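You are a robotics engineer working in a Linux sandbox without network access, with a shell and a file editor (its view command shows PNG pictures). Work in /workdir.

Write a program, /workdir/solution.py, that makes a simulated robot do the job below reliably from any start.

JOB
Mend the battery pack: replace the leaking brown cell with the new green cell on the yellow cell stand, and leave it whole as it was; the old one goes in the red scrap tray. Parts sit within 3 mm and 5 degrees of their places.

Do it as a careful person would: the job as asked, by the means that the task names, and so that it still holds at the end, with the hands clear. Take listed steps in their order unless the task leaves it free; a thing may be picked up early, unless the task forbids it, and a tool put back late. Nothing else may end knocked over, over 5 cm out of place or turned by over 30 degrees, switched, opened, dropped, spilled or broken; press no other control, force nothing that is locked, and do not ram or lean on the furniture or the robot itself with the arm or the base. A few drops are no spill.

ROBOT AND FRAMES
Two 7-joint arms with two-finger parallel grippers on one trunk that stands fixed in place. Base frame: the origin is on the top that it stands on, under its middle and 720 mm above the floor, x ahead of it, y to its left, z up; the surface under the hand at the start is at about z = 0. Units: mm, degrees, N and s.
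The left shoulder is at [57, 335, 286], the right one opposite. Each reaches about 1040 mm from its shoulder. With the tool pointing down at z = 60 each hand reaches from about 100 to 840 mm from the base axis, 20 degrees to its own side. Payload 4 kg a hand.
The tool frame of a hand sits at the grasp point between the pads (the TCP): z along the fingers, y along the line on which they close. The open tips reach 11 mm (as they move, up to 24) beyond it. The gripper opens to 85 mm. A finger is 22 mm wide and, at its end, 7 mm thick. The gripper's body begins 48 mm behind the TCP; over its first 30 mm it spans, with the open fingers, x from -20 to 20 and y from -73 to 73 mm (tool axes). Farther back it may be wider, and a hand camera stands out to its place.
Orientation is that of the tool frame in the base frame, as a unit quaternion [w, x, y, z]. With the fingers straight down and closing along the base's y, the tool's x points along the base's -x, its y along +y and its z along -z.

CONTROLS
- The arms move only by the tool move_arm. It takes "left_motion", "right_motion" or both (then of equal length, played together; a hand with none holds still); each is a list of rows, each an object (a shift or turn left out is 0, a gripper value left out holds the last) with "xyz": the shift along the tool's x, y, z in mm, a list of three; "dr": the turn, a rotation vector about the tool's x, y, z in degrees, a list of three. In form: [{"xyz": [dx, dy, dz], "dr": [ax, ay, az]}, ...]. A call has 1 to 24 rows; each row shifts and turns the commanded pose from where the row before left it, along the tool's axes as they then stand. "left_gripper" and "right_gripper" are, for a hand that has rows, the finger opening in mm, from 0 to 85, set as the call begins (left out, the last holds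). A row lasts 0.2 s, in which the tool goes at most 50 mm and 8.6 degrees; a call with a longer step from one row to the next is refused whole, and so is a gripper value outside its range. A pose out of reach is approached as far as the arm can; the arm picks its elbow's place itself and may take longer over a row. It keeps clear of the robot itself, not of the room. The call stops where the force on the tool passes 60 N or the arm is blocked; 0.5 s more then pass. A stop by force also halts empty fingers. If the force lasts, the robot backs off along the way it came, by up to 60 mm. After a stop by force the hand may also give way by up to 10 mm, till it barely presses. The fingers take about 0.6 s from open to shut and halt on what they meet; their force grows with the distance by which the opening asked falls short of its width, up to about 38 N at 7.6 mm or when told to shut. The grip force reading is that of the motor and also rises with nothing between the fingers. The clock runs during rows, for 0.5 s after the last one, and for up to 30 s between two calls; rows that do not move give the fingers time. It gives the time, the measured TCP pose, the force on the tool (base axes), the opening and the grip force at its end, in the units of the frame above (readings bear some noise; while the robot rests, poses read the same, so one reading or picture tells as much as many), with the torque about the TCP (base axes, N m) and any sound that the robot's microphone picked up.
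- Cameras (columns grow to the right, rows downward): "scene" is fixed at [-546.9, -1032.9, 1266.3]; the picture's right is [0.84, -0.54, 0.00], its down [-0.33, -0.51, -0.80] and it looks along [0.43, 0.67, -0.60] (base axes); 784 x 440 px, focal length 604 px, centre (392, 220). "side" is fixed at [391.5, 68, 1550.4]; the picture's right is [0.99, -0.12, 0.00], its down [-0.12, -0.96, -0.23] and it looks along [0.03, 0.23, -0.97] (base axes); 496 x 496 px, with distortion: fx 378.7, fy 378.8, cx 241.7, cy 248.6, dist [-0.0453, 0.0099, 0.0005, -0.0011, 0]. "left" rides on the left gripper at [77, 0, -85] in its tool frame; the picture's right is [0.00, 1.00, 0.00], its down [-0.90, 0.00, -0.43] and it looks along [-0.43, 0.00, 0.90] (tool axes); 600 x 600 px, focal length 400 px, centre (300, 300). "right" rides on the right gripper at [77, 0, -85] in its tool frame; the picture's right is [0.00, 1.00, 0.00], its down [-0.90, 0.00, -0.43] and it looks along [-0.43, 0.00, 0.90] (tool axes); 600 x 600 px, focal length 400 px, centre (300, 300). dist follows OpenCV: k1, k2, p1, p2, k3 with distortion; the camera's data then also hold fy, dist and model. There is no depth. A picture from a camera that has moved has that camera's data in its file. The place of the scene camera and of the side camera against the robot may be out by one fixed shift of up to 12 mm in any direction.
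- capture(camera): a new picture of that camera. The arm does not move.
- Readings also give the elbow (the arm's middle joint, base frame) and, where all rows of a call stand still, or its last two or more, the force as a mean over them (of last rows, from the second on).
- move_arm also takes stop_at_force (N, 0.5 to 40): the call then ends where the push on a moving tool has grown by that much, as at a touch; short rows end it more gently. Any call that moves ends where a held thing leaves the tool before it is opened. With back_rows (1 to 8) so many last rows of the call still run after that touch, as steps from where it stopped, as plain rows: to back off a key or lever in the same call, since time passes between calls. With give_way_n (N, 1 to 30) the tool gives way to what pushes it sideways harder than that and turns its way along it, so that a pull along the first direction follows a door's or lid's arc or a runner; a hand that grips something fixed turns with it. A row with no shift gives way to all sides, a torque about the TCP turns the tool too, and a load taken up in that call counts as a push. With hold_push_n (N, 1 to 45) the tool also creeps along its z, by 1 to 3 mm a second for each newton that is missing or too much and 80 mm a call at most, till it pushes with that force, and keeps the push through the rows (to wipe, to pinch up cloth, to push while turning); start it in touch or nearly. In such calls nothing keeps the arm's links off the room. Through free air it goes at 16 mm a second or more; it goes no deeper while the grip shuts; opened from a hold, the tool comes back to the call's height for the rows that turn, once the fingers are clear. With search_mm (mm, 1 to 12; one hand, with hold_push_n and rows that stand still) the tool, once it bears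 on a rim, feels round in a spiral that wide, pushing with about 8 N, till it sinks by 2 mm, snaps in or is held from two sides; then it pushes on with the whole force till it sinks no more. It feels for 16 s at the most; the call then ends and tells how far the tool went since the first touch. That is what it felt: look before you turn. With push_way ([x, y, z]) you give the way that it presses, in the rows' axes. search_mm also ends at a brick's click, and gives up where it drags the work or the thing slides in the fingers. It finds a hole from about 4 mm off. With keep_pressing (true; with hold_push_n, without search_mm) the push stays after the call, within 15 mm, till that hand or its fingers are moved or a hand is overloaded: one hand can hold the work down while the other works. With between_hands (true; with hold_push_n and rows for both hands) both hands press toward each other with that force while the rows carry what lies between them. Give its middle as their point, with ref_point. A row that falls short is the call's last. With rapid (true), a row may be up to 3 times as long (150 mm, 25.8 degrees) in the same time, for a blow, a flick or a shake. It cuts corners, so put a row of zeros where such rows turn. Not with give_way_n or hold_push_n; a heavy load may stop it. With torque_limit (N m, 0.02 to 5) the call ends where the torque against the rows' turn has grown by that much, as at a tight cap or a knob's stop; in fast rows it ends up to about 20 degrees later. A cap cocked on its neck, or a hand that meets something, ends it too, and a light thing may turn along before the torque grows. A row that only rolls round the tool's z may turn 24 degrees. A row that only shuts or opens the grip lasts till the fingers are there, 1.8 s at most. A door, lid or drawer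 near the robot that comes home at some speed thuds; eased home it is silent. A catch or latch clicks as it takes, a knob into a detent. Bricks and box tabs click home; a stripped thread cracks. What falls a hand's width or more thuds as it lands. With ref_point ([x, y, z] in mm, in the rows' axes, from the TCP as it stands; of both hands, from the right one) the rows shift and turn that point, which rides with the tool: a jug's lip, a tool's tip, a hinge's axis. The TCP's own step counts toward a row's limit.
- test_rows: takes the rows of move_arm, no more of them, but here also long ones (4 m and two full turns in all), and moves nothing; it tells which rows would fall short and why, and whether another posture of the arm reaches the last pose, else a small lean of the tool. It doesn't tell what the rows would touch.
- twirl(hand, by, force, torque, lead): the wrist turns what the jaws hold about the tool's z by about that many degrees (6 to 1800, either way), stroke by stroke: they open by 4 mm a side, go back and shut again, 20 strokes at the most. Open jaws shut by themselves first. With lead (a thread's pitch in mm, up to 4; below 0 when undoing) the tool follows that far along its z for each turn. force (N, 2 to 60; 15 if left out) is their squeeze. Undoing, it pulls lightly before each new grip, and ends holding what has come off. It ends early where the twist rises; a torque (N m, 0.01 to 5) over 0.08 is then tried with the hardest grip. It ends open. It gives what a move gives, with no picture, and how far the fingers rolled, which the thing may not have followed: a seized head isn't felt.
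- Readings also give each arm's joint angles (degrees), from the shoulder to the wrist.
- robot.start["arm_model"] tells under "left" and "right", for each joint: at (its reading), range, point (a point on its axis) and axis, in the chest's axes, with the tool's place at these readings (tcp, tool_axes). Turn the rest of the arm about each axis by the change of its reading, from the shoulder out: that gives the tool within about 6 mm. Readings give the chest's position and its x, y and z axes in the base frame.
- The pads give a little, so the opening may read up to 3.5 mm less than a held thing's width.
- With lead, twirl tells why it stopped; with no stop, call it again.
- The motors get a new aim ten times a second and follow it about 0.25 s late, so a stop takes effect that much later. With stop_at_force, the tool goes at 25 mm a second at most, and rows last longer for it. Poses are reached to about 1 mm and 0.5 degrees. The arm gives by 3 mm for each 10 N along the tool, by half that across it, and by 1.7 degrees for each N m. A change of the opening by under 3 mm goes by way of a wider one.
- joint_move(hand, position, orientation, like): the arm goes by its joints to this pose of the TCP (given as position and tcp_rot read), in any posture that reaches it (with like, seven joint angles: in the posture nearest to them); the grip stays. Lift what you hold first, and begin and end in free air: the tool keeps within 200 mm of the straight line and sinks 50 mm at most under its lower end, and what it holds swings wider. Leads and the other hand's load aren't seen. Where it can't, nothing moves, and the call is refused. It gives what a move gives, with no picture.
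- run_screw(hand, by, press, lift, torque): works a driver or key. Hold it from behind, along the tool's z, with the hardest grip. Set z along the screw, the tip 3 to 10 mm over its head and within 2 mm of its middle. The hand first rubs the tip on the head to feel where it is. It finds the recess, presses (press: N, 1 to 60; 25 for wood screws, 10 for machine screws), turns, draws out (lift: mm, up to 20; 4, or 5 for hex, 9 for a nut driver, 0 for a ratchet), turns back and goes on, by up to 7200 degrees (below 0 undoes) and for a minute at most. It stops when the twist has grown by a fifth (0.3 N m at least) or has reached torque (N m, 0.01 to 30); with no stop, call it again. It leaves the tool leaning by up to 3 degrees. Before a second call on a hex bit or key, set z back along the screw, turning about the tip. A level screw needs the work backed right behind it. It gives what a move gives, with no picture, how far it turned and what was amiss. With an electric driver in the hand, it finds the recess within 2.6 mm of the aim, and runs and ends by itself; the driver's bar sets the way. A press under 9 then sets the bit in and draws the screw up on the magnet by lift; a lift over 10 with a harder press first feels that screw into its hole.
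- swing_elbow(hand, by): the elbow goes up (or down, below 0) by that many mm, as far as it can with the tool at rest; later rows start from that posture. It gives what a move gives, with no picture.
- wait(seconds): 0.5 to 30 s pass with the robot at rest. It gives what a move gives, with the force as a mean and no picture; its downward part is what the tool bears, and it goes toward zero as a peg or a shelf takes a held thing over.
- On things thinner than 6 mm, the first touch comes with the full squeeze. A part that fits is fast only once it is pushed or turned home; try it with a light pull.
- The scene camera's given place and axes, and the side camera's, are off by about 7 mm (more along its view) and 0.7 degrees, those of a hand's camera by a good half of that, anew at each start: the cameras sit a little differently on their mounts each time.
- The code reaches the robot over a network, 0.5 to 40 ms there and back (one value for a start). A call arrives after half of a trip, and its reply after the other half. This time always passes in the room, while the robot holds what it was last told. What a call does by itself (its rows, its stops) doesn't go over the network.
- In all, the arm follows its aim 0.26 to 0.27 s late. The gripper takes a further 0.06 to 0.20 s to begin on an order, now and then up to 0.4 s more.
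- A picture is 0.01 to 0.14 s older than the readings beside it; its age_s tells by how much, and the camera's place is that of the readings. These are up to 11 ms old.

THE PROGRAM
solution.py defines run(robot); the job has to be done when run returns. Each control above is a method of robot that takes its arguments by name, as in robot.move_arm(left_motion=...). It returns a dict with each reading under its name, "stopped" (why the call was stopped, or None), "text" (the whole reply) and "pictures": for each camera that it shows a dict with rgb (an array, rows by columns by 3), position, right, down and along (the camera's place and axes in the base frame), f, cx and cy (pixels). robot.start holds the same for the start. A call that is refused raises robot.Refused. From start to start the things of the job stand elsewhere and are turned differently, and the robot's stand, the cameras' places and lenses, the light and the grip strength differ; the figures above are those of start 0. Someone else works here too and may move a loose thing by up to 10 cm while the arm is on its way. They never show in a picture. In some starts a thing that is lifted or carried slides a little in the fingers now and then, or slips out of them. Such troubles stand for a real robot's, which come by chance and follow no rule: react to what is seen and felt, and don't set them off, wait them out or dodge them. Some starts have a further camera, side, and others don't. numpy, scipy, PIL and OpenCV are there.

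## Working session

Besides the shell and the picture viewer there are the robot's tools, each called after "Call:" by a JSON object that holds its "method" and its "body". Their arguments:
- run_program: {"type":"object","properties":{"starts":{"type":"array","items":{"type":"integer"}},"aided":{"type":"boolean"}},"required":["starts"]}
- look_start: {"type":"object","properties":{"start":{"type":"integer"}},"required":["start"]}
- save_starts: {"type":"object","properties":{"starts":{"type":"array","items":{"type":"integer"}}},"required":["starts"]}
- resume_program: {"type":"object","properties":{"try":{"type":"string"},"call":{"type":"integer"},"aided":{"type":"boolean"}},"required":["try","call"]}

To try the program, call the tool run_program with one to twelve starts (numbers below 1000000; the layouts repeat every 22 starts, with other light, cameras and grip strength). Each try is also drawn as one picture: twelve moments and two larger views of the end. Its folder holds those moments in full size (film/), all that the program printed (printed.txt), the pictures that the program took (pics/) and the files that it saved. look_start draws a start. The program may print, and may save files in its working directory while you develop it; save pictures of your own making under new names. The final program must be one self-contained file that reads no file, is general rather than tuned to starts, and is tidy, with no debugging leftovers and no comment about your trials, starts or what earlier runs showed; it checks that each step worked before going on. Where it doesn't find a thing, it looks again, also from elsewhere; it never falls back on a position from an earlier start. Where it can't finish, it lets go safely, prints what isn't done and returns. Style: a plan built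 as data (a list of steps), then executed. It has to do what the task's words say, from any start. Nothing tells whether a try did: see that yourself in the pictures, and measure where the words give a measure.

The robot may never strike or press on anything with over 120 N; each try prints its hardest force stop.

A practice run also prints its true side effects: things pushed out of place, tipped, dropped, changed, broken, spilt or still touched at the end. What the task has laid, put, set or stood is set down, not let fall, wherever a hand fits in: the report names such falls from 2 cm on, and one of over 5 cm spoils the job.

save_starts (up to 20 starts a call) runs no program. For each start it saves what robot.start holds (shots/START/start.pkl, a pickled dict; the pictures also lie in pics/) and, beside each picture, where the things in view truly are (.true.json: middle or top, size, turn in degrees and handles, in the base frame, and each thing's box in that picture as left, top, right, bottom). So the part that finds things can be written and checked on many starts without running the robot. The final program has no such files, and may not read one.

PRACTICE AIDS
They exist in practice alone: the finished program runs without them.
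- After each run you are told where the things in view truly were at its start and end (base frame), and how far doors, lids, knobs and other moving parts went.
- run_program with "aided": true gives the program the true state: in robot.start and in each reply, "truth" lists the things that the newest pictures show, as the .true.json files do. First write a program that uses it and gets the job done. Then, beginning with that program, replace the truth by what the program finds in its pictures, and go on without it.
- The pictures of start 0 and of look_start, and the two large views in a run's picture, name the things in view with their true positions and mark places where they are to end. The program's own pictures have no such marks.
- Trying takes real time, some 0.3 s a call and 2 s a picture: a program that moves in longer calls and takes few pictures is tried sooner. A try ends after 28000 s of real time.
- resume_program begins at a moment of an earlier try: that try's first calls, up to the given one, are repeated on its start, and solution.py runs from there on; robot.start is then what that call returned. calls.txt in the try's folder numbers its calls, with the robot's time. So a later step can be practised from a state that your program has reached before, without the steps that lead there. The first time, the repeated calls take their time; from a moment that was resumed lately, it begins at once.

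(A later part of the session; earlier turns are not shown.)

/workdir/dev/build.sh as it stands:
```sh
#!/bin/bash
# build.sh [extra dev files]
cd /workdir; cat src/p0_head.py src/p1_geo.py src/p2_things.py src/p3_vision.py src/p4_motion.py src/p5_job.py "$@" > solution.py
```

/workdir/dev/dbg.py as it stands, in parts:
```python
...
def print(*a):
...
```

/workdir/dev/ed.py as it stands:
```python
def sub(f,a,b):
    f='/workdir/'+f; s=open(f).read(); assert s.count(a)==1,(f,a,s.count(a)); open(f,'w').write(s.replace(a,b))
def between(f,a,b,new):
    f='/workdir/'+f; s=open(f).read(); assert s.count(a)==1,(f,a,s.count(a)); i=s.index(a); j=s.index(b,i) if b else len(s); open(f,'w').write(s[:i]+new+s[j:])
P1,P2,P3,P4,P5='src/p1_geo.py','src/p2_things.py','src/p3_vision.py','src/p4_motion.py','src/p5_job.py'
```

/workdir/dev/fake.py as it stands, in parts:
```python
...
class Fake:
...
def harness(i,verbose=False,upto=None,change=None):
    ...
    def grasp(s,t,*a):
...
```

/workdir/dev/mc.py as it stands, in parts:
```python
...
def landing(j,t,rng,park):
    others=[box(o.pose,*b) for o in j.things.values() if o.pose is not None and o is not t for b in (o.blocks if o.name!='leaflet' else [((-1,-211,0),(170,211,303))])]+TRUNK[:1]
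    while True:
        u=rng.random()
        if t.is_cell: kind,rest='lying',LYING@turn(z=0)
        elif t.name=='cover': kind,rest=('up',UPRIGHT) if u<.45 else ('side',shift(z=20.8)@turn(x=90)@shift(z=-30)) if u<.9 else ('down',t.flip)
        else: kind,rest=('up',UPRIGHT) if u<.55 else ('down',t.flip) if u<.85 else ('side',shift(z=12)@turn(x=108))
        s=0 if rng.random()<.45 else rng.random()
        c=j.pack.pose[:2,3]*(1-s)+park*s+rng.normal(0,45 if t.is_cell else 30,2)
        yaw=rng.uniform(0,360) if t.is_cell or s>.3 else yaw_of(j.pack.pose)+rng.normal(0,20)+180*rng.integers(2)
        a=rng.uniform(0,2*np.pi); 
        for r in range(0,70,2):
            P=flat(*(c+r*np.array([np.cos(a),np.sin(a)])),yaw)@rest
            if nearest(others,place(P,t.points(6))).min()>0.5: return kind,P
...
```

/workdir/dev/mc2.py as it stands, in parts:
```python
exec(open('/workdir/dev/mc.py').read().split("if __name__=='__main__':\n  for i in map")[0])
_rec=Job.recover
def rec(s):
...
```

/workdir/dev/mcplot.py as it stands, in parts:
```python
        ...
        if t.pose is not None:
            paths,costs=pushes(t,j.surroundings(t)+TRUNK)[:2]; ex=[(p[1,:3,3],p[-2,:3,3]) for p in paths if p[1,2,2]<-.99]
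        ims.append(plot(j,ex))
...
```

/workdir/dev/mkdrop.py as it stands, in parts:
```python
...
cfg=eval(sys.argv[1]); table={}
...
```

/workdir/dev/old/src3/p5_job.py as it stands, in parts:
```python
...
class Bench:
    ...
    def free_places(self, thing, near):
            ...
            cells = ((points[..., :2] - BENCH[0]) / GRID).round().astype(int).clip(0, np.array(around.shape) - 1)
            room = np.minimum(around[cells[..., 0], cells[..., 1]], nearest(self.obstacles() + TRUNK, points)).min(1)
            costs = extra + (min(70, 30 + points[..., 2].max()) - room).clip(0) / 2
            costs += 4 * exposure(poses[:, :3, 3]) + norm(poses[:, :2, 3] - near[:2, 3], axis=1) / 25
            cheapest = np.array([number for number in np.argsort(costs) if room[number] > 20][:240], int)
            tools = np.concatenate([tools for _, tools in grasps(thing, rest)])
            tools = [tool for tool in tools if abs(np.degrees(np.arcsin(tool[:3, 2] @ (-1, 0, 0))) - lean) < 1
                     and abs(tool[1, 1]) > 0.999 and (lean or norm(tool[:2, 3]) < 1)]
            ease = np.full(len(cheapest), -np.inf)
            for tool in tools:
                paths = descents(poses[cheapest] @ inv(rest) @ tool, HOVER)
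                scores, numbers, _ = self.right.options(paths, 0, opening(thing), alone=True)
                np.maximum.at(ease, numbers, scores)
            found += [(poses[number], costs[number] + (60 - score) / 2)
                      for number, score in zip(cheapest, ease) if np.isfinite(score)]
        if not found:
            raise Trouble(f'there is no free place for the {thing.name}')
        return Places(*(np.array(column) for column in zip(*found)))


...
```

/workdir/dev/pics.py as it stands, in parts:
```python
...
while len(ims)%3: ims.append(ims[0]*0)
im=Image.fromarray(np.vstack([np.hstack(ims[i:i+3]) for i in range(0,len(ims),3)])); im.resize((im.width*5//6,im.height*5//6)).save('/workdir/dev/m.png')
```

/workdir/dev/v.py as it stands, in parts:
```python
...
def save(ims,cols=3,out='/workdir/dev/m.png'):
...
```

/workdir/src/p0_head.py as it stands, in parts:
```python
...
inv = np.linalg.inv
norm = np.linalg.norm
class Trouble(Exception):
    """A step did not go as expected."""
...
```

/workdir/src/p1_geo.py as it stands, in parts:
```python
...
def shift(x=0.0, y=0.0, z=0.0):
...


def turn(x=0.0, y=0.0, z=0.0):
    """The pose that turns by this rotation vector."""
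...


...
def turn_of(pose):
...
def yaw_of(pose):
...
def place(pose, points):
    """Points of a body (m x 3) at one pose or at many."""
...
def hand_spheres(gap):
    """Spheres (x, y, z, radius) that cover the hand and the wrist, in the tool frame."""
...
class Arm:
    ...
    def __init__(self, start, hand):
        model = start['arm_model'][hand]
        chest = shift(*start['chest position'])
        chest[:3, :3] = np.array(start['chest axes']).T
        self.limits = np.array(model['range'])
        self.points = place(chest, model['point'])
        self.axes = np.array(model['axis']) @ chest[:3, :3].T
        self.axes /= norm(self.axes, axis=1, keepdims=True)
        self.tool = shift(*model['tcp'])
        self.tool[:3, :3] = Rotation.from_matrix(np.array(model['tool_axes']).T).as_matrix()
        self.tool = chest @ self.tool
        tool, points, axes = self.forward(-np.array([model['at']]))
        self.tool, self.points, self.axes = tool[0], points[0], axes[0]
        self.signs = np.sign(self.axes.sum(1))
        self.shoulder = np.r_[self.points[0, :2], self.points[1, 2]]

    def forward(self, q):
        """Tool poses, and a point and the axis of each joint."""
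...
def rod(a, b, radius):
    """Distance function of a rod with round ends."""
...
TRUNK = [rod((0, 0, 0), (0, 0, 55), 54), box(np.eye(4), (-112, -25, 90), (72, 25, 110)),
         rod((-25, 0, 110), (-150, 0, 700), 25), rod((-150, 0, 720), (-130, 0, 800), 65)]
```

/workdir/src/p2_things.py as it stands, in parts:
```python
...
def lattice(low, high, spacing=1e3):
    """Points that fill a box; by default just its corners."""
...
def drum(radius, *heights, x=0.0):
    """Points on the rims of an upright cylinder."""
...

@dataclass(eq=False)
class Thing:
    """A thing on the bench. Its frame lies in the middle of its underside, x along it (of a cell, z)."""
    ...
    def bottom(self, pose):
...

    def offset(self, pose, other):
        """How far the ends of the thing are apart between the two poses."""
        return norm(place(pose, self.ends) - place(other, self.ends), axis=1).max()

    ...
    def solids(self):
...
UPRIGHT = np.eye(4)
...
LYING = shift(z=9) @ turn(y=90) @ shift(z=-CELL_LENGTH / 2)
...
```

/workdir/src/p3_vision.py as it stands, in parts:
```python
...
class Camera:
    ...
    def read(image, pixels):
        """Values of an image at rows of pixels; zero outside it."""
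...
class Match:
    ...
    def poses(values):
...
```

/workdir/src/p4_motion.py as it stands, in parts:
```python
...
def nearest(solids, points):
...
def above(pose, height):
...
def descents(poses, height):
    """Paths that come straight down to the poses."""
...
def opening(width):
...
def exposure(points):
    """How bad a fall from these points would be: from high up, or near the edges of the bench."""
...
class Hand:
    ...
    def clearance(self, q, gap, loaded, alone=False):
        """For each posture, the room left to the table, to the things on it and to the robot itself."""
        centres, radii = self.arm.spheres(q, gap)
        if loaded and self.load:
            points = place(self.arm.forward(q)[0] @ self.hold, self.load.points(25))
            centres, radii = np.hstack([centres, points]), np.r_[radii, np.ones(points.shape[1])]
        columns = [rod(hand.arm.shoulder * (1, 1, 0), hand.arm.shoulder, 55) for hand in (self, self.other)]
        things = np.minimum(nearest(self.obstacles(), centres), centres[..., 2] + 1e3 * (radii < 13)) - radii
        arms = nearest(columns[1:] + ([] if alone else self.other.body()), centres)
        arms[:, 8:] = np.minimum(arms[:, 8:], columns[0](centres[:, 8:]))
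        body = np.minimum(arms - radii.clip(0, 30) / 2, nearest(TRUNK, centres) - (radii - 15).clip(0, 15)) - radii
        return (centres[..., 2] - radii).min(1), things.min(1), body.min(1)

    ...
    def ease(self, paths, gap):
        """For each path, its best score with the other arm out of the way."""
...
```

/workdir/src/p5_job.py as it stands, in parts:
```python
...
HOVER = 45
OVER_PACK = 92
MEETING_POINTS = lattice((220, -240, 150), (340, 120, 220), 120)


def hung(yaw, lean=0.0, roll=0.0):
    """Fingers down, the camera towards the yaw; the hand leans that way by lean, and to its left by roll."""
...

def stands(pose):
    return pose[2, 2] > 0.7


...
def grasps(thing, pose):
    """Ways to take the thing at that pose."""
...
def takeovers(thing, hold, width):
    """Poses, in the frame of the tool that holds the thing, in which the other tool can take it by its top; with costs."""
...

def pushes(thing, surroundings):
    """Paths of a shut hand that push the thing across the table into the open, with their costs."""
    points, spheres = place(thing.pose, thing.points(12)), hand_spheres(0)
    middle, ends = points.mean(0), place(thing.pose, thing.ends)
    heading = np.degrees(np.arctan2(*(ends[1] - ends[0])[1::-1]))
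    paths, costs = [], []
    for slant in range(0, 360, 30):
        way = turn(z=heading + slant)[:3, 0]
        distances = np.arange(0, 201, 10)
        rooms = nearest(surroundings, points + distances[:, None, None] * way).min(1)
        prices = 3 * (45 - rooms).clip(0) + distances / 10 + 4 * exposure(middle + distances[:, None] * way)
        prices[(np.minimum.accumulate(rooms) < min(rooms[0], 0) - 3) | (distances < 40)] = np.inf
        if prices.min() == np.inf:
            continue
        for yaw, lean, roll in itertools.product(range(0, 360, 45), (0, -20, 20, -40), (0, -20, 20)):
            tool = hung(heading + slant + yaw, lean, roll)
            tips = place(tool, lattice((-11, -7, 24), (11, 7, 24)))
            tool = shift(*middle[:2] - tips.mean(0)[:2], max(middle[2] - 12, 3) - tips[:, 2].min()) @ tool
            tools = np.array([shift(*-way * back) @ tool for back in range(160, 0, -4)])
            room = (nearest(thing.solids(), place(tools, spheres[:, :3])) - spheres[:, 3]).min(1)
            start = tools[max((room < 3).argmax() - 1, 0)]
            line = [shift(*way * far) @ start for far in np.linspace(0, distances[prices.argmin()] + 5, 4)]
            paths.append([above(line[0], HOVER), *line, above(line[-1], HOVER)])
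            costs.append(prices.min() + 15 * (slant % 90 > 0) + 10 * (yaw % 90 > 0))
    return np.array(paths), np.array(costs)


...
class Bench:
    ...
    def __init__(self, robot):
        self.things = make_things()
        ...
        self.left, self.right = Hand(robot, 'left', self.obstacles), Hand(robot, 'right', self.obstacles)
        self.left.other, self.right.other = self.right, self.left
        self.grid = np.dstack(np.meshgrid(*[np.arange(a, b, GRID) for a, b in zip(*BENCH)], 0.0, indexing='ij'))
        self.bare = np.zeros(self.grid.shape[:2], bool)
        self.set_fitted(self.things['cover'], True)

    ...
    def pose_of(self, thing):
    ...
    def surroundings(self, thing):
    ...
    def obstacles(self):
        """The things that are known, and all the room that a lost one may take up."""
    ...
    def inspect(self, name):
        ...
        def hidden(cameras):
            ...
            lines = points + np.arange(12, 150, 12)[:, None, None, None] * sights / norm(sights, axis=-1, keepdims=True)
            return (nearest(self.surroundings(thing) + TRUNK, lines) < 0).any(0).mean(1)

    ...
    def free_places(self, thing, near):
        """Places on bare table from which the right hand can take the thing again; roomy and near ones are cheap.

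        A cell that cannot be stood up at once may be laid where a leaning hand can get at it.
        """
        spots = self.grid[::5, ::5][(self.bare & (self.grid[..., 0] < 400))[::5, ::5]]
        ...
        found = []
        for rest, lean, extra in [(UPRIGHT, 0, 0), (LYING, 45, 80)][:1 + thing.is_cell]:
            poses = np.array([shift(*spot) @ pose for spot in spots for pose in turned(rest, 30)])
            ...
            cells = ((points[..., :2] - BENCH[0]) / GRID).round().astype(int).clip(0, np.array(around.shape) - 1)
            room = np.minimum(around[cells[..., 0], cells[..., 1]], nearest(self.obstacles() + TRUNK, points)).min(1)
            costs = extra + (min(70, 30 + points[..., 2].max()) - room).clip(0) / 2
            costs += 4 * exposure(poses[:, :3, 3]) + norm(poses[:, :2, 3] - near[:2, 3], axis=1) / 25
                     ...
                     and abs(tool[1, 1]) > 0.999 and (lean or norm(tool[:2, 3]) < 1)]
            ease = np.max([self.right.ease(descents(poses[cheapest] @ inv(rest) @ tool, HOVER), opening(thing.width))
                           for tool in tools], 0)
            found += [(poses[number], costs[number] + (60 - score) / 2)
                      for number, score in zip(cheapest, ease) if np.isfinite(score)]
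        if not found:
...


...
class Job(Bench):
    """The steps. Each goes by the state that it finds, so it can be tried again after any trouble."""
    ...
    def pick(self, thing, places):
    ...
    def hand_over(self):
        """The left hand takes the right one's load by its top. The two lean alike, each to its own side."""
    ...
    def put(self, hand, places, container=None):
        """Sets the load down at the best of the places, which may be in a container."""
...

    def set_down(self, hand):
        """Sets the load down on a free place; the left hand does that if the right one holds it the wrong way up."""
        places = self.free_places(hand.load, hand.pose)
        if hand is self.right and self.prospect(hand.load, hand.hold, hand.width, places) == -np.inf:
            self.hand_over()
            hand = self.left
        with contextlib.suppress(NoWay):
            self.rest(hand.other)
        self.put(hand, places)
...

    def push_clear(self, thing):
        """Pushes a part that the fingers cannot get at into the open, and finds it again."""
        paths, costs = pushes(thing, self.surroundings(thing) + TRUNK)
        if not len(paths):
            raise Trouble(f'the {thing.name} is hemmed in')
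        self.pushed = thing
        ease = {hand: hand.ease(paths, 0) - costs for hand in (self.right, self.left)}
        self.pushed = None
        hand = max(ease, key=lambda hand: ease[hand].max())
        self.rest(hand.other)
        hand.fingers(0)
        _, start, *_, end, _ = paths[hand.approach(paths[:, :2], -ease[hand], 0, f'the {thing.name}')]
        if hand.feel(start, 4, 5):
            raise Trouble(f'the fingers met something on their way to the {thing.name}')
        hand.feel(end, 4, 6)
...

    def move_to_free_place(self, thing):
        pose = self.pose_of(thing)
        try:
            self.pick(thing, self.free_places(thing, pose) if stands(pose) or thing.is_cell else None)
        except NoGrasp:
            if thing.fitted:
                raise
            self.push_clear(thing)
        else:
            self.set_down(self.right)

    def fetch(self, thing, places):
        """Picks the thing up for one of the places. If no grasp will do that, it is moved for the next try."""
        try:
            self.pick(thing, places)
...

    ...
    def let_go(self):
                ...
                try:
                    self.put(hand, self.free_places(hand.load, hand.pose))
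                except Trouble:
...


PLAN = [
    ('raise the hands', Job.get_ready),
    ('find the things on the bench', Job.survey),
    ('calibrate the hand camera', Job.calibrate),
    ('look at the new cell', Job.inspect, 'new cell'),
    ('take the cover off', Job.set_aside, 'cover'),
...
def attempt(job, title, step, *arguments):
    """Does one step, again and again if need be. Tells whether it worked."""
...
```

```bash
cd /workdir; mkdir -p dev/old/src6; cp src/* dev/old/src6/; cat > dev/t.py <<'EOF'
exec(open('/workdir/dev/ed.py').read())
sub(P1,"""        self.shoulder = np.r_[self.points[0, :2], self.points[1, 2]]
""","""        self.shoulder = np.r_[self.points[0, :2], self.points[1, 2]]
        self.column = rod(self.shoulder * (1, 1, 0), self.shoulder, 55)
""")
sub(P4,"""        columns = [rod(hand.arm.shoulder * (1, 1, 0), hand.arm.shoulder, 55) for hand in (self, self.other)]
""","")
sub(P4,"nearest(columns[1:] + ([] if alone","nearest([self.other.arm.column] + ([] if alone")
sub(P4,"columns[0](centres[:, 8:])","self.arm.column(centres[:, 8:])")
sub(P5,"""        self.left.other, self.right.other = self.right, self.left
""","""        self.left.other, self.right.other = self.right, self.left
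        self.fixtures = TRUNK + [self.left.arm.column, self.right.arm.column]
""")
sub(P5,"nearest(self.surroundings(thing) + TRUNK, lines)","nearest(self.surroundings(thing) + self.fixtures, lines)")
sub(P5,"""            room = np.minimum(around[cells[..., 0], cells[..., 1]], nearest(self.obstacles() + TRUNK, points)).min(1)
""","""            room = np.minimum(around[cells[..., 0], cells[..., 1]], nearest(self.obstacles() + self.fixtures, points)).min(1)
""")
between(P5,"def pushes(thing","@dataclass\nclass Places",'''def clear_pushes(thing, surroundings):
    """Level shifts that bring the thing into the open without running into anything, each with its cost."""
    points, ends = place(thing.pose, thing.points(12)), place(thing.pose, thing.ends)
    heading = np.degrees(np.arctan2(*(ends[1] - ends[0])[1::-1]))
    for slant in range(0, 360, 30):
        shifts = np.arange(0, 201, 4)[:, None] * turn(z=heading + slant)[:3, 0]
        rooms = np.array([solid(points + shifts[:, None]).min(1) for solid in surroundings])
        clear = np.cumprod((rooms > rooms[:, :1].clip(None, 0) - 1.4).all(0)) > 0
        middles, lengths = points.mean(0) + shifts, norm(shifts, axis=1)
        costs = 3 * (45 - rooms.min(0)).clip(0) + lengths / 10 + 4 * exposure(middles) + (middles[:, 1] - 120).clip(0) / 4
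        for longest in (70, 200):
            able = np.flatnonzero(clear & (lengths >= longest / 2.8) & (lengths <= longest))
            if len(able):
                yield shifts[able[costs[able].argmin()]], costs[able].min() + 15 * (slant % 90 > 0)


def pushes(thing, surroundings):
    """Paths of a shut hand that push the thing across the table into the open, with their costs."""
    middle, spheres = place(thing.pose, thing.points()).mean(0), hand_spheres(0)
    paths, costs = [], []
    for push, cost in clear_pushes(thing, surroundings):
        way = push / norm(push)
        for yaw, lean, roll in itertools.product(range(0, 360, 45), (0, -20, 20, -40), (0, -20, 20)):
            tool = hung(np.degrees(np.arctan2(way[1], way[0])) + yaw, lean, roll)
            tips = place(tool, lattice((-11, -7, 24), (11, 7, 24)))
            tools = np.tile(tool, (40, 1, 1))
            tools[:, :3, 3] = (*middle[:2] - tips.mean(0)[:2], max(middle[2] - 12, 3) - tips[:, 2].min())
            tools[:, :3, 3] -= np.arange(160, 0, -4)[:, None] * way
            room = (nearest(thing.solids(), place(tools, spheres[:, :3])) - spheres[:, 3]).min(1)
            start = tools[max((room < 3).argmax() - 1, 0)]
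            line = [shift(*(push + 5 * way) * share) @ start for share in np.linspace(0, 1, 4)]
            paths.append([above(line[0], HOVER), *line, above(line[-1], HOVER)])
            costs.append(cost + 10 * (yaw % 90 > 0))
    return np.array(paths), np.array(costs)


''')
sub(P5,"""        paths, costs = pushes(thing, self.surroundings(thing) + TRUNK)
""","""        paths, costs = pushes(thing, self.surroundings(thing) + self.fixtures)
""")
sub(P5,"""        hand = max(ease, key=lambda hand: ease[hand].max())
""","""        hand = max(ease, key=lambda hand: ease[hand].max())
        if ease[hand].max() == -np.inf:
            raise Trouble(f'no hand gets behind the {thing.name}')
""")
sub('dev/mc.py',"+TRUNK[:1]","+TRUNK[:1]+j.fixtures[-2:]")
sub('dev/mcplot.py',"j.surroundings(t)+TRUNK","j.surroundings(t)+j.fixtures")
EOF
python dev/t.py && (python dev/fake.py 0 1 2 3 4 5 6 7 8 9 10 > dev/f1.txt 2>&1 & python dev/fake.py 11 12 13 14 15 16 17 18 19 20 21 > dev/f2.txt 2>&1; wait); cut -c1-260 dev/f1.txt dev/f2.txt
```

```text
0 cpu22 sim276 c142 p37 hold56 l^cover:0 v315,-200l0t0h93 r^board:0 v90,150l0t0h114 r^old:13 v36,-198l49t62h103 r^new:0 v149,43l0t0h102 r^board:0 v155,65l0t0h111 r^cover:0 v155,65l0t0h102 r^cover:0 v155,65l0t0h0
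1 cpu21 sim296 c151 p37 hold44 l^cover:0 v315,-250l0t0h96 r^board:0 v90,150l0t0h127 r^old:25 v36,-198l37t62h102 r^new:13 v124,10l13t0h108 r^board:0 v132,31l0t0h102 r^cover:0 v132,31l0t0h102 r^cover:0 v132,31l0t0h0
2 cpu26 sim357 c174 p41 hold44 l^cover:12 v390,-225l12t0h99 r^board:0 v215,250l0t0h114 r^old:13 v36,-198l49t62h109 r^new:35 v140,-25l55t0h45 r^new:0 v175,109l0t0h102 r^board:0 v159,125l0t0h102 r^cover:0 v159,125l0t0h117 r^cover:0 v159,125l0t0h0
3 cpu23 sim276 c149 p37 hold44 l^cover:12 v340,-225l12t0h104 r^board:0 v90,125l0t0h114 r^old:13 v36,-198l49t62h103 r^new:0 v175,164l0t0h102 r^board:0 v174,187l0t0h117 r^cover:0 v174,187l0t0h102 r^cover:0 v174,187l0t0h0
4 cpu24 sim356 c160 p37 hold56 l^cover:36 v340,-175l36t0h96 r^board:12 v65,125l12t0h114 r^old:25 v108,-23l37t62h127 r^new:13 v121,211l13t0h102 r^board:12 v99,217l12t0h102 r^cover:0 v99,217l0t0h109 r^cover:0 v99,217l0t0h0
5 cpu22 sim283 c145 p37 hold44 l^cover:0 v365,-150l0t0h104 r^board:0 v215,75l0t0h114 r^old:25 v36,-198l37t62h107 r^new:25 v122,38l25t0h102 r^board:0 v121,61l0t0h102 r^cover:0 v121,61l0t0h102 r^cover:0 v121,61l0t0h0
6 cpu23 sim342 c163 p37 hold56 l^cover:24 v315,-250l24t0h99 r^board:12 v215,300l12t0h114 r^old:25 v132,34l37t62h104 r^new:13 v117,194l13t0h102 r^board:12 v95,202l12t0h132 r^cover:12 v95,202l12t0h102 r^cover:12 v95,202l12t0h0
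7 cpu20 sim284 c149 p37 hold44 l^cover:12 v365,-125l12t0h101 r^board:0 v90,125l0t0h114 r^old:13 v36,-198l49t62h103 r^new:25 v187,120l25t0h102 r^board:0 v190,143l0t0h102 r^cover:0 v190,143l0t0h102 r^cover:0 v190,143l0t0h0
8 cpu24 sim324 c158 p37 hold44 l^cover:0 v315,-250l0t0h123 r^board:0 v215,150l0t0h114 r^old:13 v36,-198l49t62h109 r^new:13 v148,56l13t0h102 r^board:0 v132,72l0t0h102 r^cover:0 v132,72l0t0h104 r^cover:0 v132,72l0t0h0
9 cpu21 sim312 c149 p37 hold44 l^cover:12 v315,-250l12t0h101 r^board:0 v65,125l0t0h114 r^old:13 v36,-198l49t62h99 r^new:0 v170,155l0t0h102 r^board:0 v152,170l0t0h102 r^cover:0 v152,170l0t0h102 r^cover:0 v152,170l0t0h0
10 cpu25 sim324 c162 p37 hold32 r^cover:0 v340,-250l0t0h102 r^board:0 v165,100l0t0h114 r^old:13 v36,-198l49t62h111 r^new:0 v112,174l0t0h102 r^board:12 v126,192l12t0h132 r^cover:0 v126,192l0t0h250 r^cover:0 v126,192l0t0h0
11 cpu19 sim288 c147 p37 hold44 l^cover:0 v315,-250l0t0h94 r^board:0 v265,-125l0t0h114 r^old:13 v36,-198l49t62h120 r^new:0 v197,35l0t0h111 r^board:0 v201,58l0t0h102 r^cover:0 v201,58l0t0h113 r^cover:0 v201,58l0t0h0
12 cpu30 sim366 c190 p45 hold44 l^cover:12 v315,-200l12t0h96 r^board:0 v40,150l0t0h114 r^old:13 v36,-198l49t62h109 r^new:20 v315,-267l20t90h82 r^new:45 v340,-300l45t0h46 r^new:0 v152,105l0t0h103 r^board:0 v145,127l0t0h108 r^cover:0 v145,127l0t0h145 r^cover:0 v
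13 cpu21 sim310 c151 p37 hold56 l^cover:0 v315,-225l0t0h102 r^board:0 v115,150l0t0h114 r^old:13 v36,-198l49t62h108 r^new:13 v147,22l13t0h102 r^board:0 v161,41l0t0h114 r^cover:0 v161,41l0t0h109 r^cover:0 v161,41l0t0h0
14 cpu22 sim305 c159 p37 hold44 l^cover:12 v365,-175l12t0h108 r^board:0 v15,150l0t0h114 r^old:13 v36,-198l49t62h118 r^new:13 v113,89l13t0h102 r^board:0 v108,111l0t0h113 r^cover:0 v108,111l0t0h206 r^cover:0 v108,111l0t0h0
15 cpu23 sim316 c152 p37 hold56 l^cover:24 v340,-225l24t0h98 r^board:0 v65,150l0t0h114 r^old:13 v36,-198l49t62h109 r^new:0 v173,191l0t0h102 r^board:0 v154,204l0t0h102 r^cover:0 v154,204l0t0h102 r^cover:0 v154,204l0t0h0
16 cpu23 sim294 c149 p37 hold32 l^cover:24 v340,-175l24t0h95 r^board:0 v190,25l0t0h114 r^old:13 v36,-198l49t62h113 r^new:0 v95,158l0t0h102 r^board:0 v118,160l0t0h102 r^cover:0 v118,160l0t0h132 r^cover:0 v118,160l0t0h0
17 cpu22 sim298 c151 p37 hold56 l^cover:24 v315,-225l24t0h96 r^board:0 v215,50l0t0h114 r^old:13 v36,-198l49t62h111 r^new:0 v125,152l0t0h102 r^board:0 v132,174l0t0h102 r^cover:12 v132,174l12t0h108 r^cover:0 v132,174l0t0h0
18 cpu25 sim319 c158 p37 hold56 l^cover:12 v365,-200l12t0h129 r^board:0 v190,125l0t0h114 r^old:25 v36,-198l37t62h99 r^new:25 v140,27l25t0h102 r^board:0 v126,46l0t0h102 r^cover:12 v126,46l12t0h118 r^cover:12 v126,46l12t0h0
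19 cpu21 sim290 c149 p37 hold44 l^cover:0 v340,-225l0t0h102 r^board:0 v115,100l0t0h114 r^old:13 v36,-198l49t62h108 r^new:0 v200,29l0t0h102 r^board:0 v202,52l0t0h102 r^cover:0 v202,52l0t0h116 r^cover:0 v202,52l0t0h0
20 cpu19 sim270 c152 p37 hold44 l^cover:12 v315,-250l12t0h100 r^board:0 v240,100l0t0h114 r^old:13 v36,-198l49t62h103 r^new:0 v144,120l0t0h104 r^board:0 v141,143l0t0h102 r^cover:0 v141,143l0t0h114 r^cover:0 v141,143l0t0h0
21 cpu23 sim302 c156 p37 hold44 l^cover:24 v365,-150l24t0h104 r^board:0 v65,150l0t0h114 r^old:13 v36,-198l49t62h126 r^new:13 v196,166l13t0h132 r^board:0 v198,189l0t0h102 r^cover:0 v198,189l0t0h111 r^cover:0 v198,189l0t0h0
```

```bash
cd /workdir; (timeout 560 python dev/mc2.py 4 0 2 4 6 8 10 14 > dev/f1.txt 2>&1 & timeout 560 python dev/mc2.py 4 1 3 5 7 9 11 15 > dev/f2.txt 2>&1; wait); cat dev/f1.txt dev/f2.txt | grep -c "^MC"; cat dev/f1.txt dev/f2.txt | grep "^MC" | grep -E " NO |push" | cut -c1-330; grep -i -A5 traceback dev/f1.txt dev/f2.txt
```

```text
61
MC 0 board 1 down ok [216.  55.] [-7. 61.] cpu9 sim163 push>202,-25 r^board:35 l^board:60 v342,-244l60t84h85 v240,250l24t0h92 r^board:0 v155,65l0t0h102
MC 4 cell 2 lying NO [  3. 259.] [-103.   16.] cpu30 sim111 no hand gets behind the new cell no hand gets behind the new cell no hand gets behind the new cell no hand gets behind the new cell no hand gets behind the new cell no hand gets behind the new cell no hand gets behind the new cell no hand gets behind the new cell
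MC 4 cell 3 lying ok [51. 68.] [  -8. -156.] cpu16 sim136 push>35,97 r^new:20 v240,-32l20t90h64 r^new:35 v390,-275l55t0h125 r^new:0 v121,211l0t0h102
MC 6 cell 2 lying NO [  9. 283.] [-108.   47.] cpu34 sim126 no hand gets behind the new cell no hand gets behind the new cell no hand gets behind the new cell no hand gets behind the new cell no hand gets behind the new cell no hand gets behind the new cell no hand gets behind the new cell no hand gets behind the new cell
MC 6 cover 0 side ok [109. 127.] [ 39. -65.] cpu33 sim180 push>78,136 push>-85,183 r^cover:0 l^cover:45 v325,-277l45t45h107 v315,-250l0t0h98 r^cover:0 v95,202l0t0h102
MC 1 cell 2 lying ok [ 68. -93.] [138. -15.] cpu29 sim284 push>-111,-69 push>-98,-100 push>-86,-130 r^new:35 v215,175l55t0h59 r^new:13 v124,10l13t0h102
MC 1 board 2 down NO [ 94. 116.] [-66. -66.] cpu399 sim1491 push>5,171 push>-28,172 push>5,171 push>-28,172 push>5,171 the board does not stand push>-28,172 push>5,171 push>-28,172 push>5,171 push>-28,172 the board does not stand push>5,171 push>-28,172 push>5,171 push>-28,172 push>5,171 the board does not stand push>-28,172 pus
```

```bash
cd /workdir; cat > dev/t.py <<'EOF'
exec(open('/workdir/dev/ed.py').read())
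sub(P5,"+ lengths / 10 + 4 * exposure(middles) + (middles[:, 1] - 120).clip(0) / 4","+ lengths / 10 + norm(middles - WITHIN_REACH, axis=1) / 2")
sub(P5,"OVER_PACK = 92\n","OVER_PACK = 92\nWITHIN_REACH = (240, -80, 0)\n")
sub('dev/mc2.py',"import","import") if 0 else None
EOF
python dev/t.py; sed -i 's/^_rec=Job.recover/TRIES=3\n_rec=Job.recover/' dev/mc2.py; (timeout 570 python dev/mc2.py 4 6 8 10 14 > dev/f1.txt 2>&1 & timeout 570 python dev/mc2.py 4 1 3 5 7 9 > dev/f2.txt 2>&1; wait); cat dev/f1.txt dev/f2.txt | grep -c "^MC"; cat dev/f1.txt dev/f2.txt | grep "^MC" | grep -E " NO |push" | cut -c1-250; grep -i -A5 traceback dev/f1.txt dev/f2.txt
```

```text
88
MC 6 cell 2 lying NO [  9. 283.] [-108.   47.] cpu11 sim33 no hand gets behind the new cell no hand gets behind the new cell no hand gets behind the new cell
MC 6 cover 0 side ok [109. 127.] [ 39. -65.] cpu25 sim147 push>226,94 r^cover:0 l^cover:45 v325,-277l45t45h206 v315,-250l0t0h98 r^cover:0 v95,202l0t0h102
MC 8 cell 0 lying ok [106.  13.] [ 24. -60.] cpu18 sim134 push>185,-51 r^new:0 v293,266l0t90h71 r^new:35 v265,250l55t0h81 r^new:0 v148,56l0t0h102
MC 8 board 0 down NO [70. 65.] [-39. -49.] cpu51 sim605 push>98,-2 push>85,28 push>73,59 push>60,89 push>88,22 the board does not stand push>75,52 push>63,83 push>91,15 push>77,49 push>64,80 the board does not stand push>92,12 push>78,47 push>64,81 p
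MC 10 cell 2 lying NO [ 81. 229.] [ -1. -58.] cpu13 sim65 push>110,245 no hand gets behind the new cell no hand gets behind the new cell no hand gets behind the new cell
MC 10 board 0 down ok [155. 150.] [15. 49.] cpu9 sim147 push>110,55 r^board:35 l^board:61 v224,-248l60t85h93 v190,50l24t0h93 r^board:0 v126,192l0t0h132
MC 10 board 2 down NO [120. 254.] [-45. -43.] cpu43 sim537 push>137,282 push>120,254 push>137,282 push>108,266 push>125,294 the board does not stand push>88,231 push>104,260 push>121,288 push>84,225 push>101,254 the board does not stand push>117,282 
MC 10 cover 1 up NO [ 73. 213.] [ 16. -55.] cpu20 sim111 push>94,238 no grasp takes the cover to its place push>221,394 no grasp takes the cover to its place push>247,373 no grasp takes the cover to its place
MC 14 cell 0 lying ok [178.  76.] [49. 61.] cpu21 sim247 push>169,-12 push>161,-85 push>125,-59 r^new:20 v290,-242l20t90h96 r^new:45 v340,-275l45t0h45 the new cell does not stand r^new:0 v113,89l0t0h102
MC 14 cell 3 lying NO [239. -90.] [224.  86.] cpu22 sim253 push>283,-125 push>314,-113 push>347,-118 no hand gets behind the new cell no hand gets behind the new cell no hand gets behind the new cell
MC 1 cell 2 lying ok [ 68. -93.] [138. -15.] cpu23 sim240 push>8,-85 push>-67,-116 r^new:0 v240,-57l0t90h98 r^new:35 v215,200l55t0h45 r^new:13 v124,10l13t0h102
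MC 1 board 2 down ok [ 94. 116.] [-66. -66.] cpu16 sim178 push>61,117 push>34,167 r^board:35 l^board:61 v344,-248l60t85h115 v165,175l24t0h93 r^board:0 v132,31l0t0h102
MC 5 cell 3 lying ok [146. -54.] [116.  21.] cpu19 sim166 push>271,-52 r^new:0 v312,-234l0t90h107 r^new:35 v365,-275l55t0h45 r^new:13 v122,38l13t0h105
MC 5 board 2 down NO [85. 19.] [ 41. -38.] cpu29 sim414 push>84,52 push>86,-21 push>85,12 push>84,45 push>86,-28 the board does not stand push>69,0 push>68,33 push>85,5 push>84,38 no hand gets behind the board no hand gets behind the board
```

```bash
cd /workdir; cat > dev/mcplot.py <<'EOF'
exec(open('/workdir/dev/mc2.py').read().split("if __name__=='__main__':\n  for i in map")[0])
from PIL import Image
def plot(j,extra=(),text=''):
    im=np.full((760,600,3),255,np.uint8); px=lambda p:np.c_[p[:,0]+100,400-p[:,1]].astype(np.int32)
    col=dict(pack=(0,0,0),cover=(160,0,160),board=(0,0,255),tray=(255,0,0),stand=(200,200,0),leaflet=(150,150,150))
    for n,t in j.things.items():
        if t.pose is not None:
            for b in t.blocks: cv2.polylines(im,[cv2.convexHull(px(place(t.pose,lattice(*b))))],True,col.get(n,(0,160,0)),2)
    for p in (drum(54,0),lattice((-112,-25,0),(72,25,0)),drum(55,0)+j.left.arm.shoulder,drum(55,0)+j.right.arm.shoulder): cv2.polylines(im,[cv2.convexHull(px(p))],True,(255,120,0),1)
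    for a,b in extra: cv2.arrowedLine(im,*map(tuple,px(np.array([a,b])).tolist()),(0,200,200),1,tipLength=.05)
    cv2.putText(im,text,(300,30),0,.8,(0,0,0),2)
    return im
def landed(i,n,name,k):
    j=harness(i,upto=8); rng=np.random.default_rng(i); steps={st[2]:st for st in PLAN if st[1] is Job.fit_in}
    for nm in ('new cell','board','cover'):
        t=j.things[nm]; home=t.pose.copy()
        for kk in range(n):
            kind,pose=landing(j,t,rng,home[:2,3])
            if (nm.split()[-1],kk)==(name,k): t.pose=t.last_pose=j.P[nm]=pose; return j,t
        attempt(j,*steps[nm])
if __name__=='__main__':
    ims=[]
    for a in sys.argv[2:]:
        i,name,k=a.split(','); j,t=landed(int(i),int(sys.argv[1]),name,int(k)); m=place(t.pose,t.points()).mean(0)
        ims.append(plot(j,[(m,m+p) for p,c in clear_pushes(t,j.surroundings(t)+j.fixtures)],a))
    while len(ims)%4: ims.append(ims[0]*0)
    Image.fromarray(np.vstack([np.hstack(ims[k:k+4]) for k in range(0,len(ims),4)])).resize((1800,570*len(ims)//4)).save('/workdir/dev/m.png')
EOF
python dev/mcplot.py 4 8,board,0 10,cell,2 10,board,2 10,cover,1 14,cell,0 14,cell,3 5,board,2 1,cell,2 >/dev/null
```

```text
(no output)
```

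View /workdir/dev/m.png

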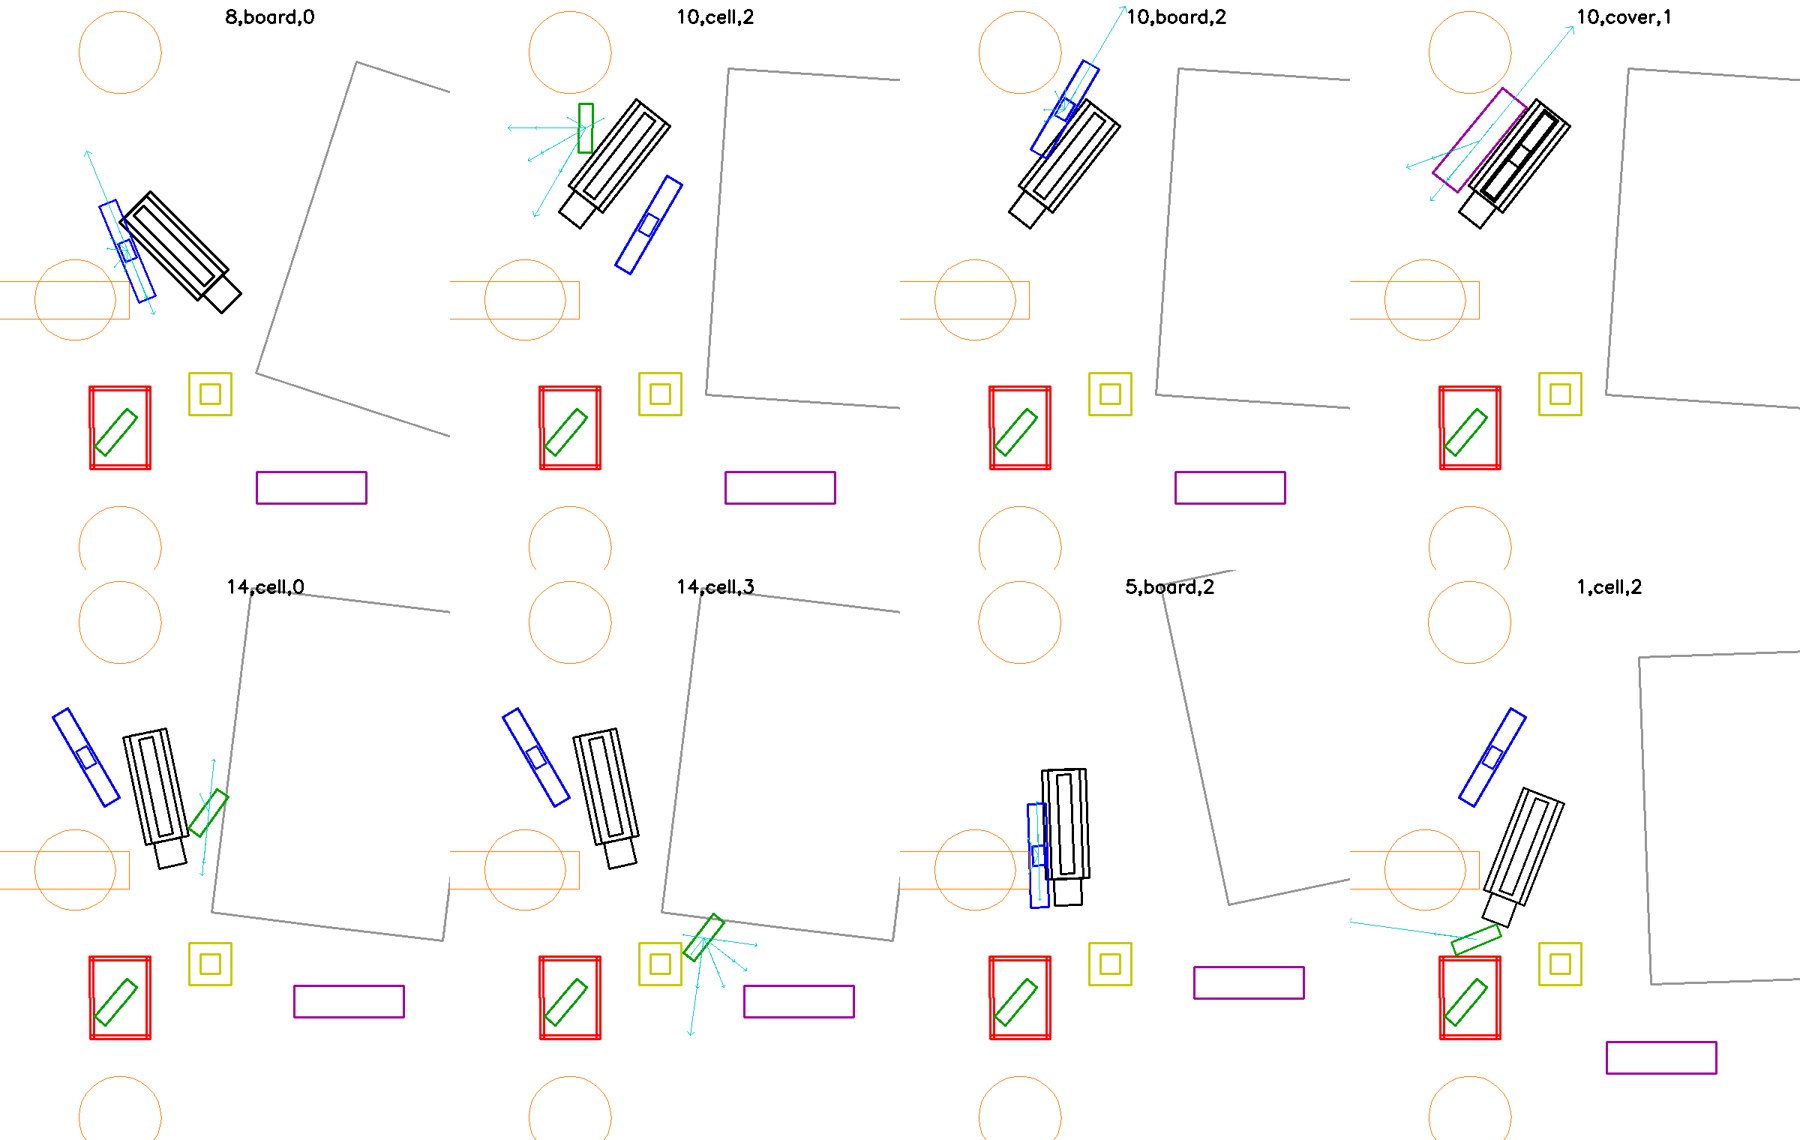

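```bash
cd /workdir; cat > dev/t.py <<'EOF'
exec(open('/workdir/dev/ed.py').read())
between(P5,"def clear_pushes(thing","@dataclass\nclass Places",'''def clear_shifts(thing, surroundings):
    """Level shifts that bring the thing into the open without running into anything, each with its cost."""
    points, ends = place(thing.pose, thing.points(12)), place(thing.pose, thing.ends)
    heading = np.degrees(np.arctan2(*(ends[1] - ends[0])[1::-1]))
    lengths = np.arange(0, 201, 4)
    for slant in range(0, 360, 30):
        shifts = lengths[:, None] * turn(z=heading + slant)[:3, 0]
        rooms = np.array([solid(points + shifts[:, None]).min(1) for solid in surroundings])
        clear = np.cumprod((rooms > rooms[:, :1].clip(None, 0) - 1.4).all(0)) > 0
        costs = (45 - rooms.min(0)).clip(0) + lengths / 10 + norm(points.mean(0) + shifts - WITHIN_REACH, axis=1) / 8
        for shortest, longest in ((24, 70), (70, 130), (130, 200)):
            able = np.flatnonzero(clear & (lengths >= shortest) & (lengths <= longest))
            if len(able):
                yield shifts[able[costs[able].argmin()]], costs[able].min() + 15 * (slant % 90 > 0)


def pushes(thing, by):
    """Paths of a shut hand that give the thing this shift, each with its cost."""
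    middle, way, spheres = place(thing.pose, thing.points()).mean(0), by / norm(by), hand_spheres(0)
    for yaw, lean, roll in itertools.product(range(0, 360, 45), (0, -20, 20, -40), (0, -20, 20)):
        tools = np.tile(hung(np.degrees(np.arctan2(way[1], way[0])) + yaw, lean, roll), (40, 1, 1))
        tips = place(tools[0], lattice((-11, -7, 24), (11, 7, 24)))
        tools[:, :3, 3] = (*middle[:2] - tips.mean(0)[:2], max(middle[2] - 12, 3) - tips[:, 2].min())
        tools[:, :3, 3] -= np.arange(160, 0, -4)[:, None] * way
        room = (nearest(thing.solids(), place(tools, spheres[:, :3])) - spheres[:, 3]).min(1)
        line = [shift(*(by + 5 * way) * share) @ tools[max((room < 3).argmax() - 1, 0)] for share in np.linspace(0, 1, 4)]
        yield [above(line[0], HOVER), *line, above(line[-1], HOVER)], 10 * (yaw % 90 > 0)


''')
between(P5,"    def push_clear(self","        hand = max(ease",'''    def push_clear(self, thing):
        """Pushes a part that the fingers cannot get at to where they can, and finds it again."""
        self.pushed, ways = thing, []
        tools = np.concatenate([grasp.tools for grasp in grasps(thing, thing.pose)])
        for by, cost in clear_shifts(thing, self.surroundings(thing) + self.fixtures):
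            cost -= max(self.right.ease(descents(shift(*by) @ tools, HOVER), opening(thing.width)).max(), -100)
            ways += [(path, cost + more) for path, more in pushes(thing, by)]
        if ways:
            paths, costs = (np.array(column) for column in zip(*ways))
            ease = {hand: hand.ease(paths, 0) - costs for hand in (self.right, self.left)}
        self.pushed = None
        if not ways:
            raise Trouble(f'the {thing.name} is hemmed in')
''')
between(P5,"    def move_to_free_place(self","    def fetch(self",'''    def move_to_free_place(self, thing):
        """Brings a part into the open: by way of the left hand if it has to be turned over, or by a push if need be."""
        pose = self.pose_of(thing)
        for by_left_hand in (True, False)[thing.is_cell or stands(pose):]:
            try:
                self.pick(thing, None if by_left_hand else self.free_places(thing, pose))
            except NoGrasp:
                if thing.fitted:
                    raise
            else:
                return self.set_down(self.right)
        self.push_clear(thing)

''')
between(P5,"    def set_down(self","        with contextlib",'''    def set_down(self, hand):
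        """Sets the load down on a free place; the left hand does that if the right one holds it the wrong way up."""
        thing, pose = hand.load, hand.pose @ hand.hold
        if hand is self.right and not (thing.is_cell or stands(pose)) and any(takeovers(thing, hand.hold, hand.width)):
            self.hand_over()
            hand, pose = self.left, shift(*self.left.pose[:3, 3])
        places = self.free_places(thing, pose)
''')
sub(P5,"def stands(pose):\n    return pose[2, 2] > 0.7","def stands(pose):\n    return bool(pose[2, 2] > 0.7)")
sub(P5,"        A cell that cannot be stood up at once may be laid where a leaning hand can get at it.\n","        A part that cannot be stood up at once may be laid where a leaning hand can get at it.\n")
sub(P5,"[(UPRIGHT, 0, 0), (LYING, 45, 80)][:1 + thing.is_cell]:","[(UPRIGHT, 0, 0), (thing.laid(near), 45, 80)][:1 + (thing.is_cell or not stands(near))]:")
sub(P5,"""            ease = np.max([self.right.ease(descents(poses[cheapest] @ inv(rest) @ tool, HOVER), opening(thing.width))
                           for tool in tools], 0)
""","""            ease = np.full(len(cheapest), -np.inf)
            for tool in tools:
                ease = np.maximum(ease, self.right.ease(descents(poses[cheapest] @ inv(rest) @ tool, HOVER), opening(thing.width)))
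""")
sub(P5,"self.put(hand, self.free_places(hand.load, hand.pose))","self.put(hand, self.free_places(hand.load, hand.pose @ hand.hold))")
sub(P2,"""    def offset(self, pose, other):""",'''    def laid(self, pose):
        """A part on the table along x: a cell on its side, another part with the same side up as at this pose."""
        if self.is_cell:
            return LYING
        pose = turn(z=-yaw_of(pose)) @ turn(*turn_of(pose))
        return shift(z=-self.bottom(pose)) @ pose

    def offset(self, pose, other):''')
sub('dev/mcplot.py','clear_pushes','clear_shifts')
EOF
python dev/t.py; (timeout 570 python dev/mc2.py 4 8 10 14 6 > dev/f1.txt 2>&1 & timeout 570 python dev/mc2.py 4 1 5 3 7 9 > dev/f2.txt 2>&1; wait); cat dev/f1.txt dev/f2.txt | grep -c "^MC"; cat dev/f1.txt dev/f2.txt | grep "^MC" | grep -E " NO |push" | cut -c1-250; grep -i -A12 traceback dev/f1.txt dev/f2.txt
```

```text
65
MC 8 cell 0 lying ok [106.  13.] [ 24. -60.] cpu21 sim137 push>-37,130 r^new:0 v293,266l0t90h85 r^new:35 v265,275l55t0h56 r^new:0 v148,56l0t0h102
MC 8 board 0 down ok [70. 65.] [-39. -49.] cpu21 sim186 push>59,92 r^board:0 v215,175l0t180h97 r^board:45 l^board:56 v225,-249l55t80h106 v240,150l24t0h91 r^board:0 v132,72l0t0h102
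MC 10 cell 2 lying NO [ 81. 229.] [ -1. -58.] cpu62 sim718 push>106,243 push>121,268 push>106,243 push>121,268 push>106,243 the new cell does not stand push>121,268 push>106,243 push>121,268 push>106,243 push>121,268 the new cell does not stand push>
MC 10 board 2 down NO [120. 254.] [-45. -43.] cpu87 sim596 push>135,279 push>120,254 push>135,279 push>120,254 push>135,279 the board does not stand push>120,254 push>135,279 push>120,254 push>135,279 push>120,254 the board does not stand push>135,27
MC 10 cover 1 up ok [ 73. 213.] [ 16. -55.] cpu10 sim83 push>24,153 no grasp takes the cover to its place r^cover:0 v126,192l0t0h102
MC 14 cell 0 lying ok [178.  76.] [49. 61.] cpu15 sim136 push>181,105 r^new:0 v340,-242l0t90h95 r^new:45 v340,-275l45t0h46 r^new:0 v113,89l0t0h179
MC 14 cell 3 lying NO [239. -90.] [224.  86.] cpu35 sim360 push>283,-125 push>301,-102 push>324,-120 push>351,-109 push>374,-127 the new cell does not stand no hand gets behind the new cell no hand gets behind the new cell
MC 1 cell 2 lying ok [ 68. -93.] [138. -15.] cpu25 sim233 push>8,-85 push>-67,-116 r^new:0 v240,-57l0t90h73 r^new:35 v215,200l55t0h61 r^new:13 v124,10l13t0h102
MC 5 cell 3 lying ok [146. -54.] [116.  21.] cpu20 sim168 push>271,-52 r^new:0 v312,-234l0t90h91 r^new:35 v340,-275l55t0h45 r^new:13 v122,38l13t0h102
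MC 5 board 2 down NO [85. 19.] [ 41. -38.] cpu89 sim650 push>84,48 push>85,19 push>84,48 push>85,19 push>84,48 the board does not stand push>85,19 push>84,48 push>85,19 push>84,48 push>85,19 the board does not stand push>84,48 push>85,19 push>84,48 p
```

```bash
cd /workdir; cat > dev/rnd.py <<'EOF'
# rnd.py seed layouts...   -> random forced drops, two for each layout
import sys,random,os
random.seed(int(sys.argv[1])); cfg={}
for s in map(int,sys.argv[2:]):
    c=[]
    for name in random.sample(['cover','cover','board','new cell','new cell','old cell'],2):
        if any(x[0]==name for x in c): name='board'
        if any(x[0]==name for x in c): continue
        nth=1 if 'cell' in name else random.choice((1,2))
        c.append((name,nth,random.choice((0,1,1,2,2)),round(random.gauss(0,12)),round(random.gauss(0,10)),0))
    cfg[s]=c
print(cfg); os.system(f'python /workdir/dev/mkdrop.py "{cfg}"')
EOF
python dev/rnd.py 1 0 1 3 4 5 7 8 9; dev/build.sh dev/dbg.py dev/drop.py; python -m py_compile solution.py; cat dev/sum.py
```

```text
{0: [('cover', 1, 1, 15, 11, 0), ('new cell', 1, 2, -12, -14, 0)], 1: [('cover', 1, 2, -19, 7, 0), ('new cell', 1, 0, -3, -7, 0)], 3: [('cover', 1, 1, 3, 0, 0), ('new cell', 1, 2, 25, 1, 0)], 4: [('old cell', 1, 2, -2, -12, 0), ('cover', 2, 2, -10, -3, 0)], 5: [('old cell', 1, 2, 26, -7, 0), ('cover', 2, 2, 5, -2, 0)], 7: [('old cell', 1, 0, -1, -21, 0), ('board', 2, 2, 9, -13, 0)], 8: [('board', 2, 2, -18, 12, 0), ('old cell', 1, 2, 1, 18, 0)], 9: [('new cell', 1, 1, -18, -5, 0), ('cover', 2, 0, -13, 4, 0)]}
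import sys,glob,re
for d in sorted(glob.glob(f'/workdir/runs/{sys.argv[1]}_*')):
    L=open(d+'/log.txt').read().split('\n'); out=[]; n=None
    for l in L:
        if l.startswith('== '): step=l
        if l.startswith('   seat'): n=[]; z=float(l.strip('] ').split()[-1]); out.append(n)
        elif n is not None and 'touch' in l and l.startswith('   t'): n.append(round(float(l.split(']')[0].split()[-1])-z))
        elif l.startswith('== '): n=None
    lows=[' '.join(l.split()[:5]) for l in L if re.search(r' 0\.[0-5]\d n\d',l) or 'NOT SEEN' in l]
    slides=[l.split('held ')[1].split(']')[0] for l in L if 'held' in l and ' d [' in l and max(abs(float(x)) for x in l.split(' d [')[1].split(']')[0].split()[:3])>4]
    print(d.split('/')[-1],out,'| low',lows,'| slid',slides,'|',[l.strip()[:110] for l in L if 'REFUSED' in l or 'left the tool' in l])
```

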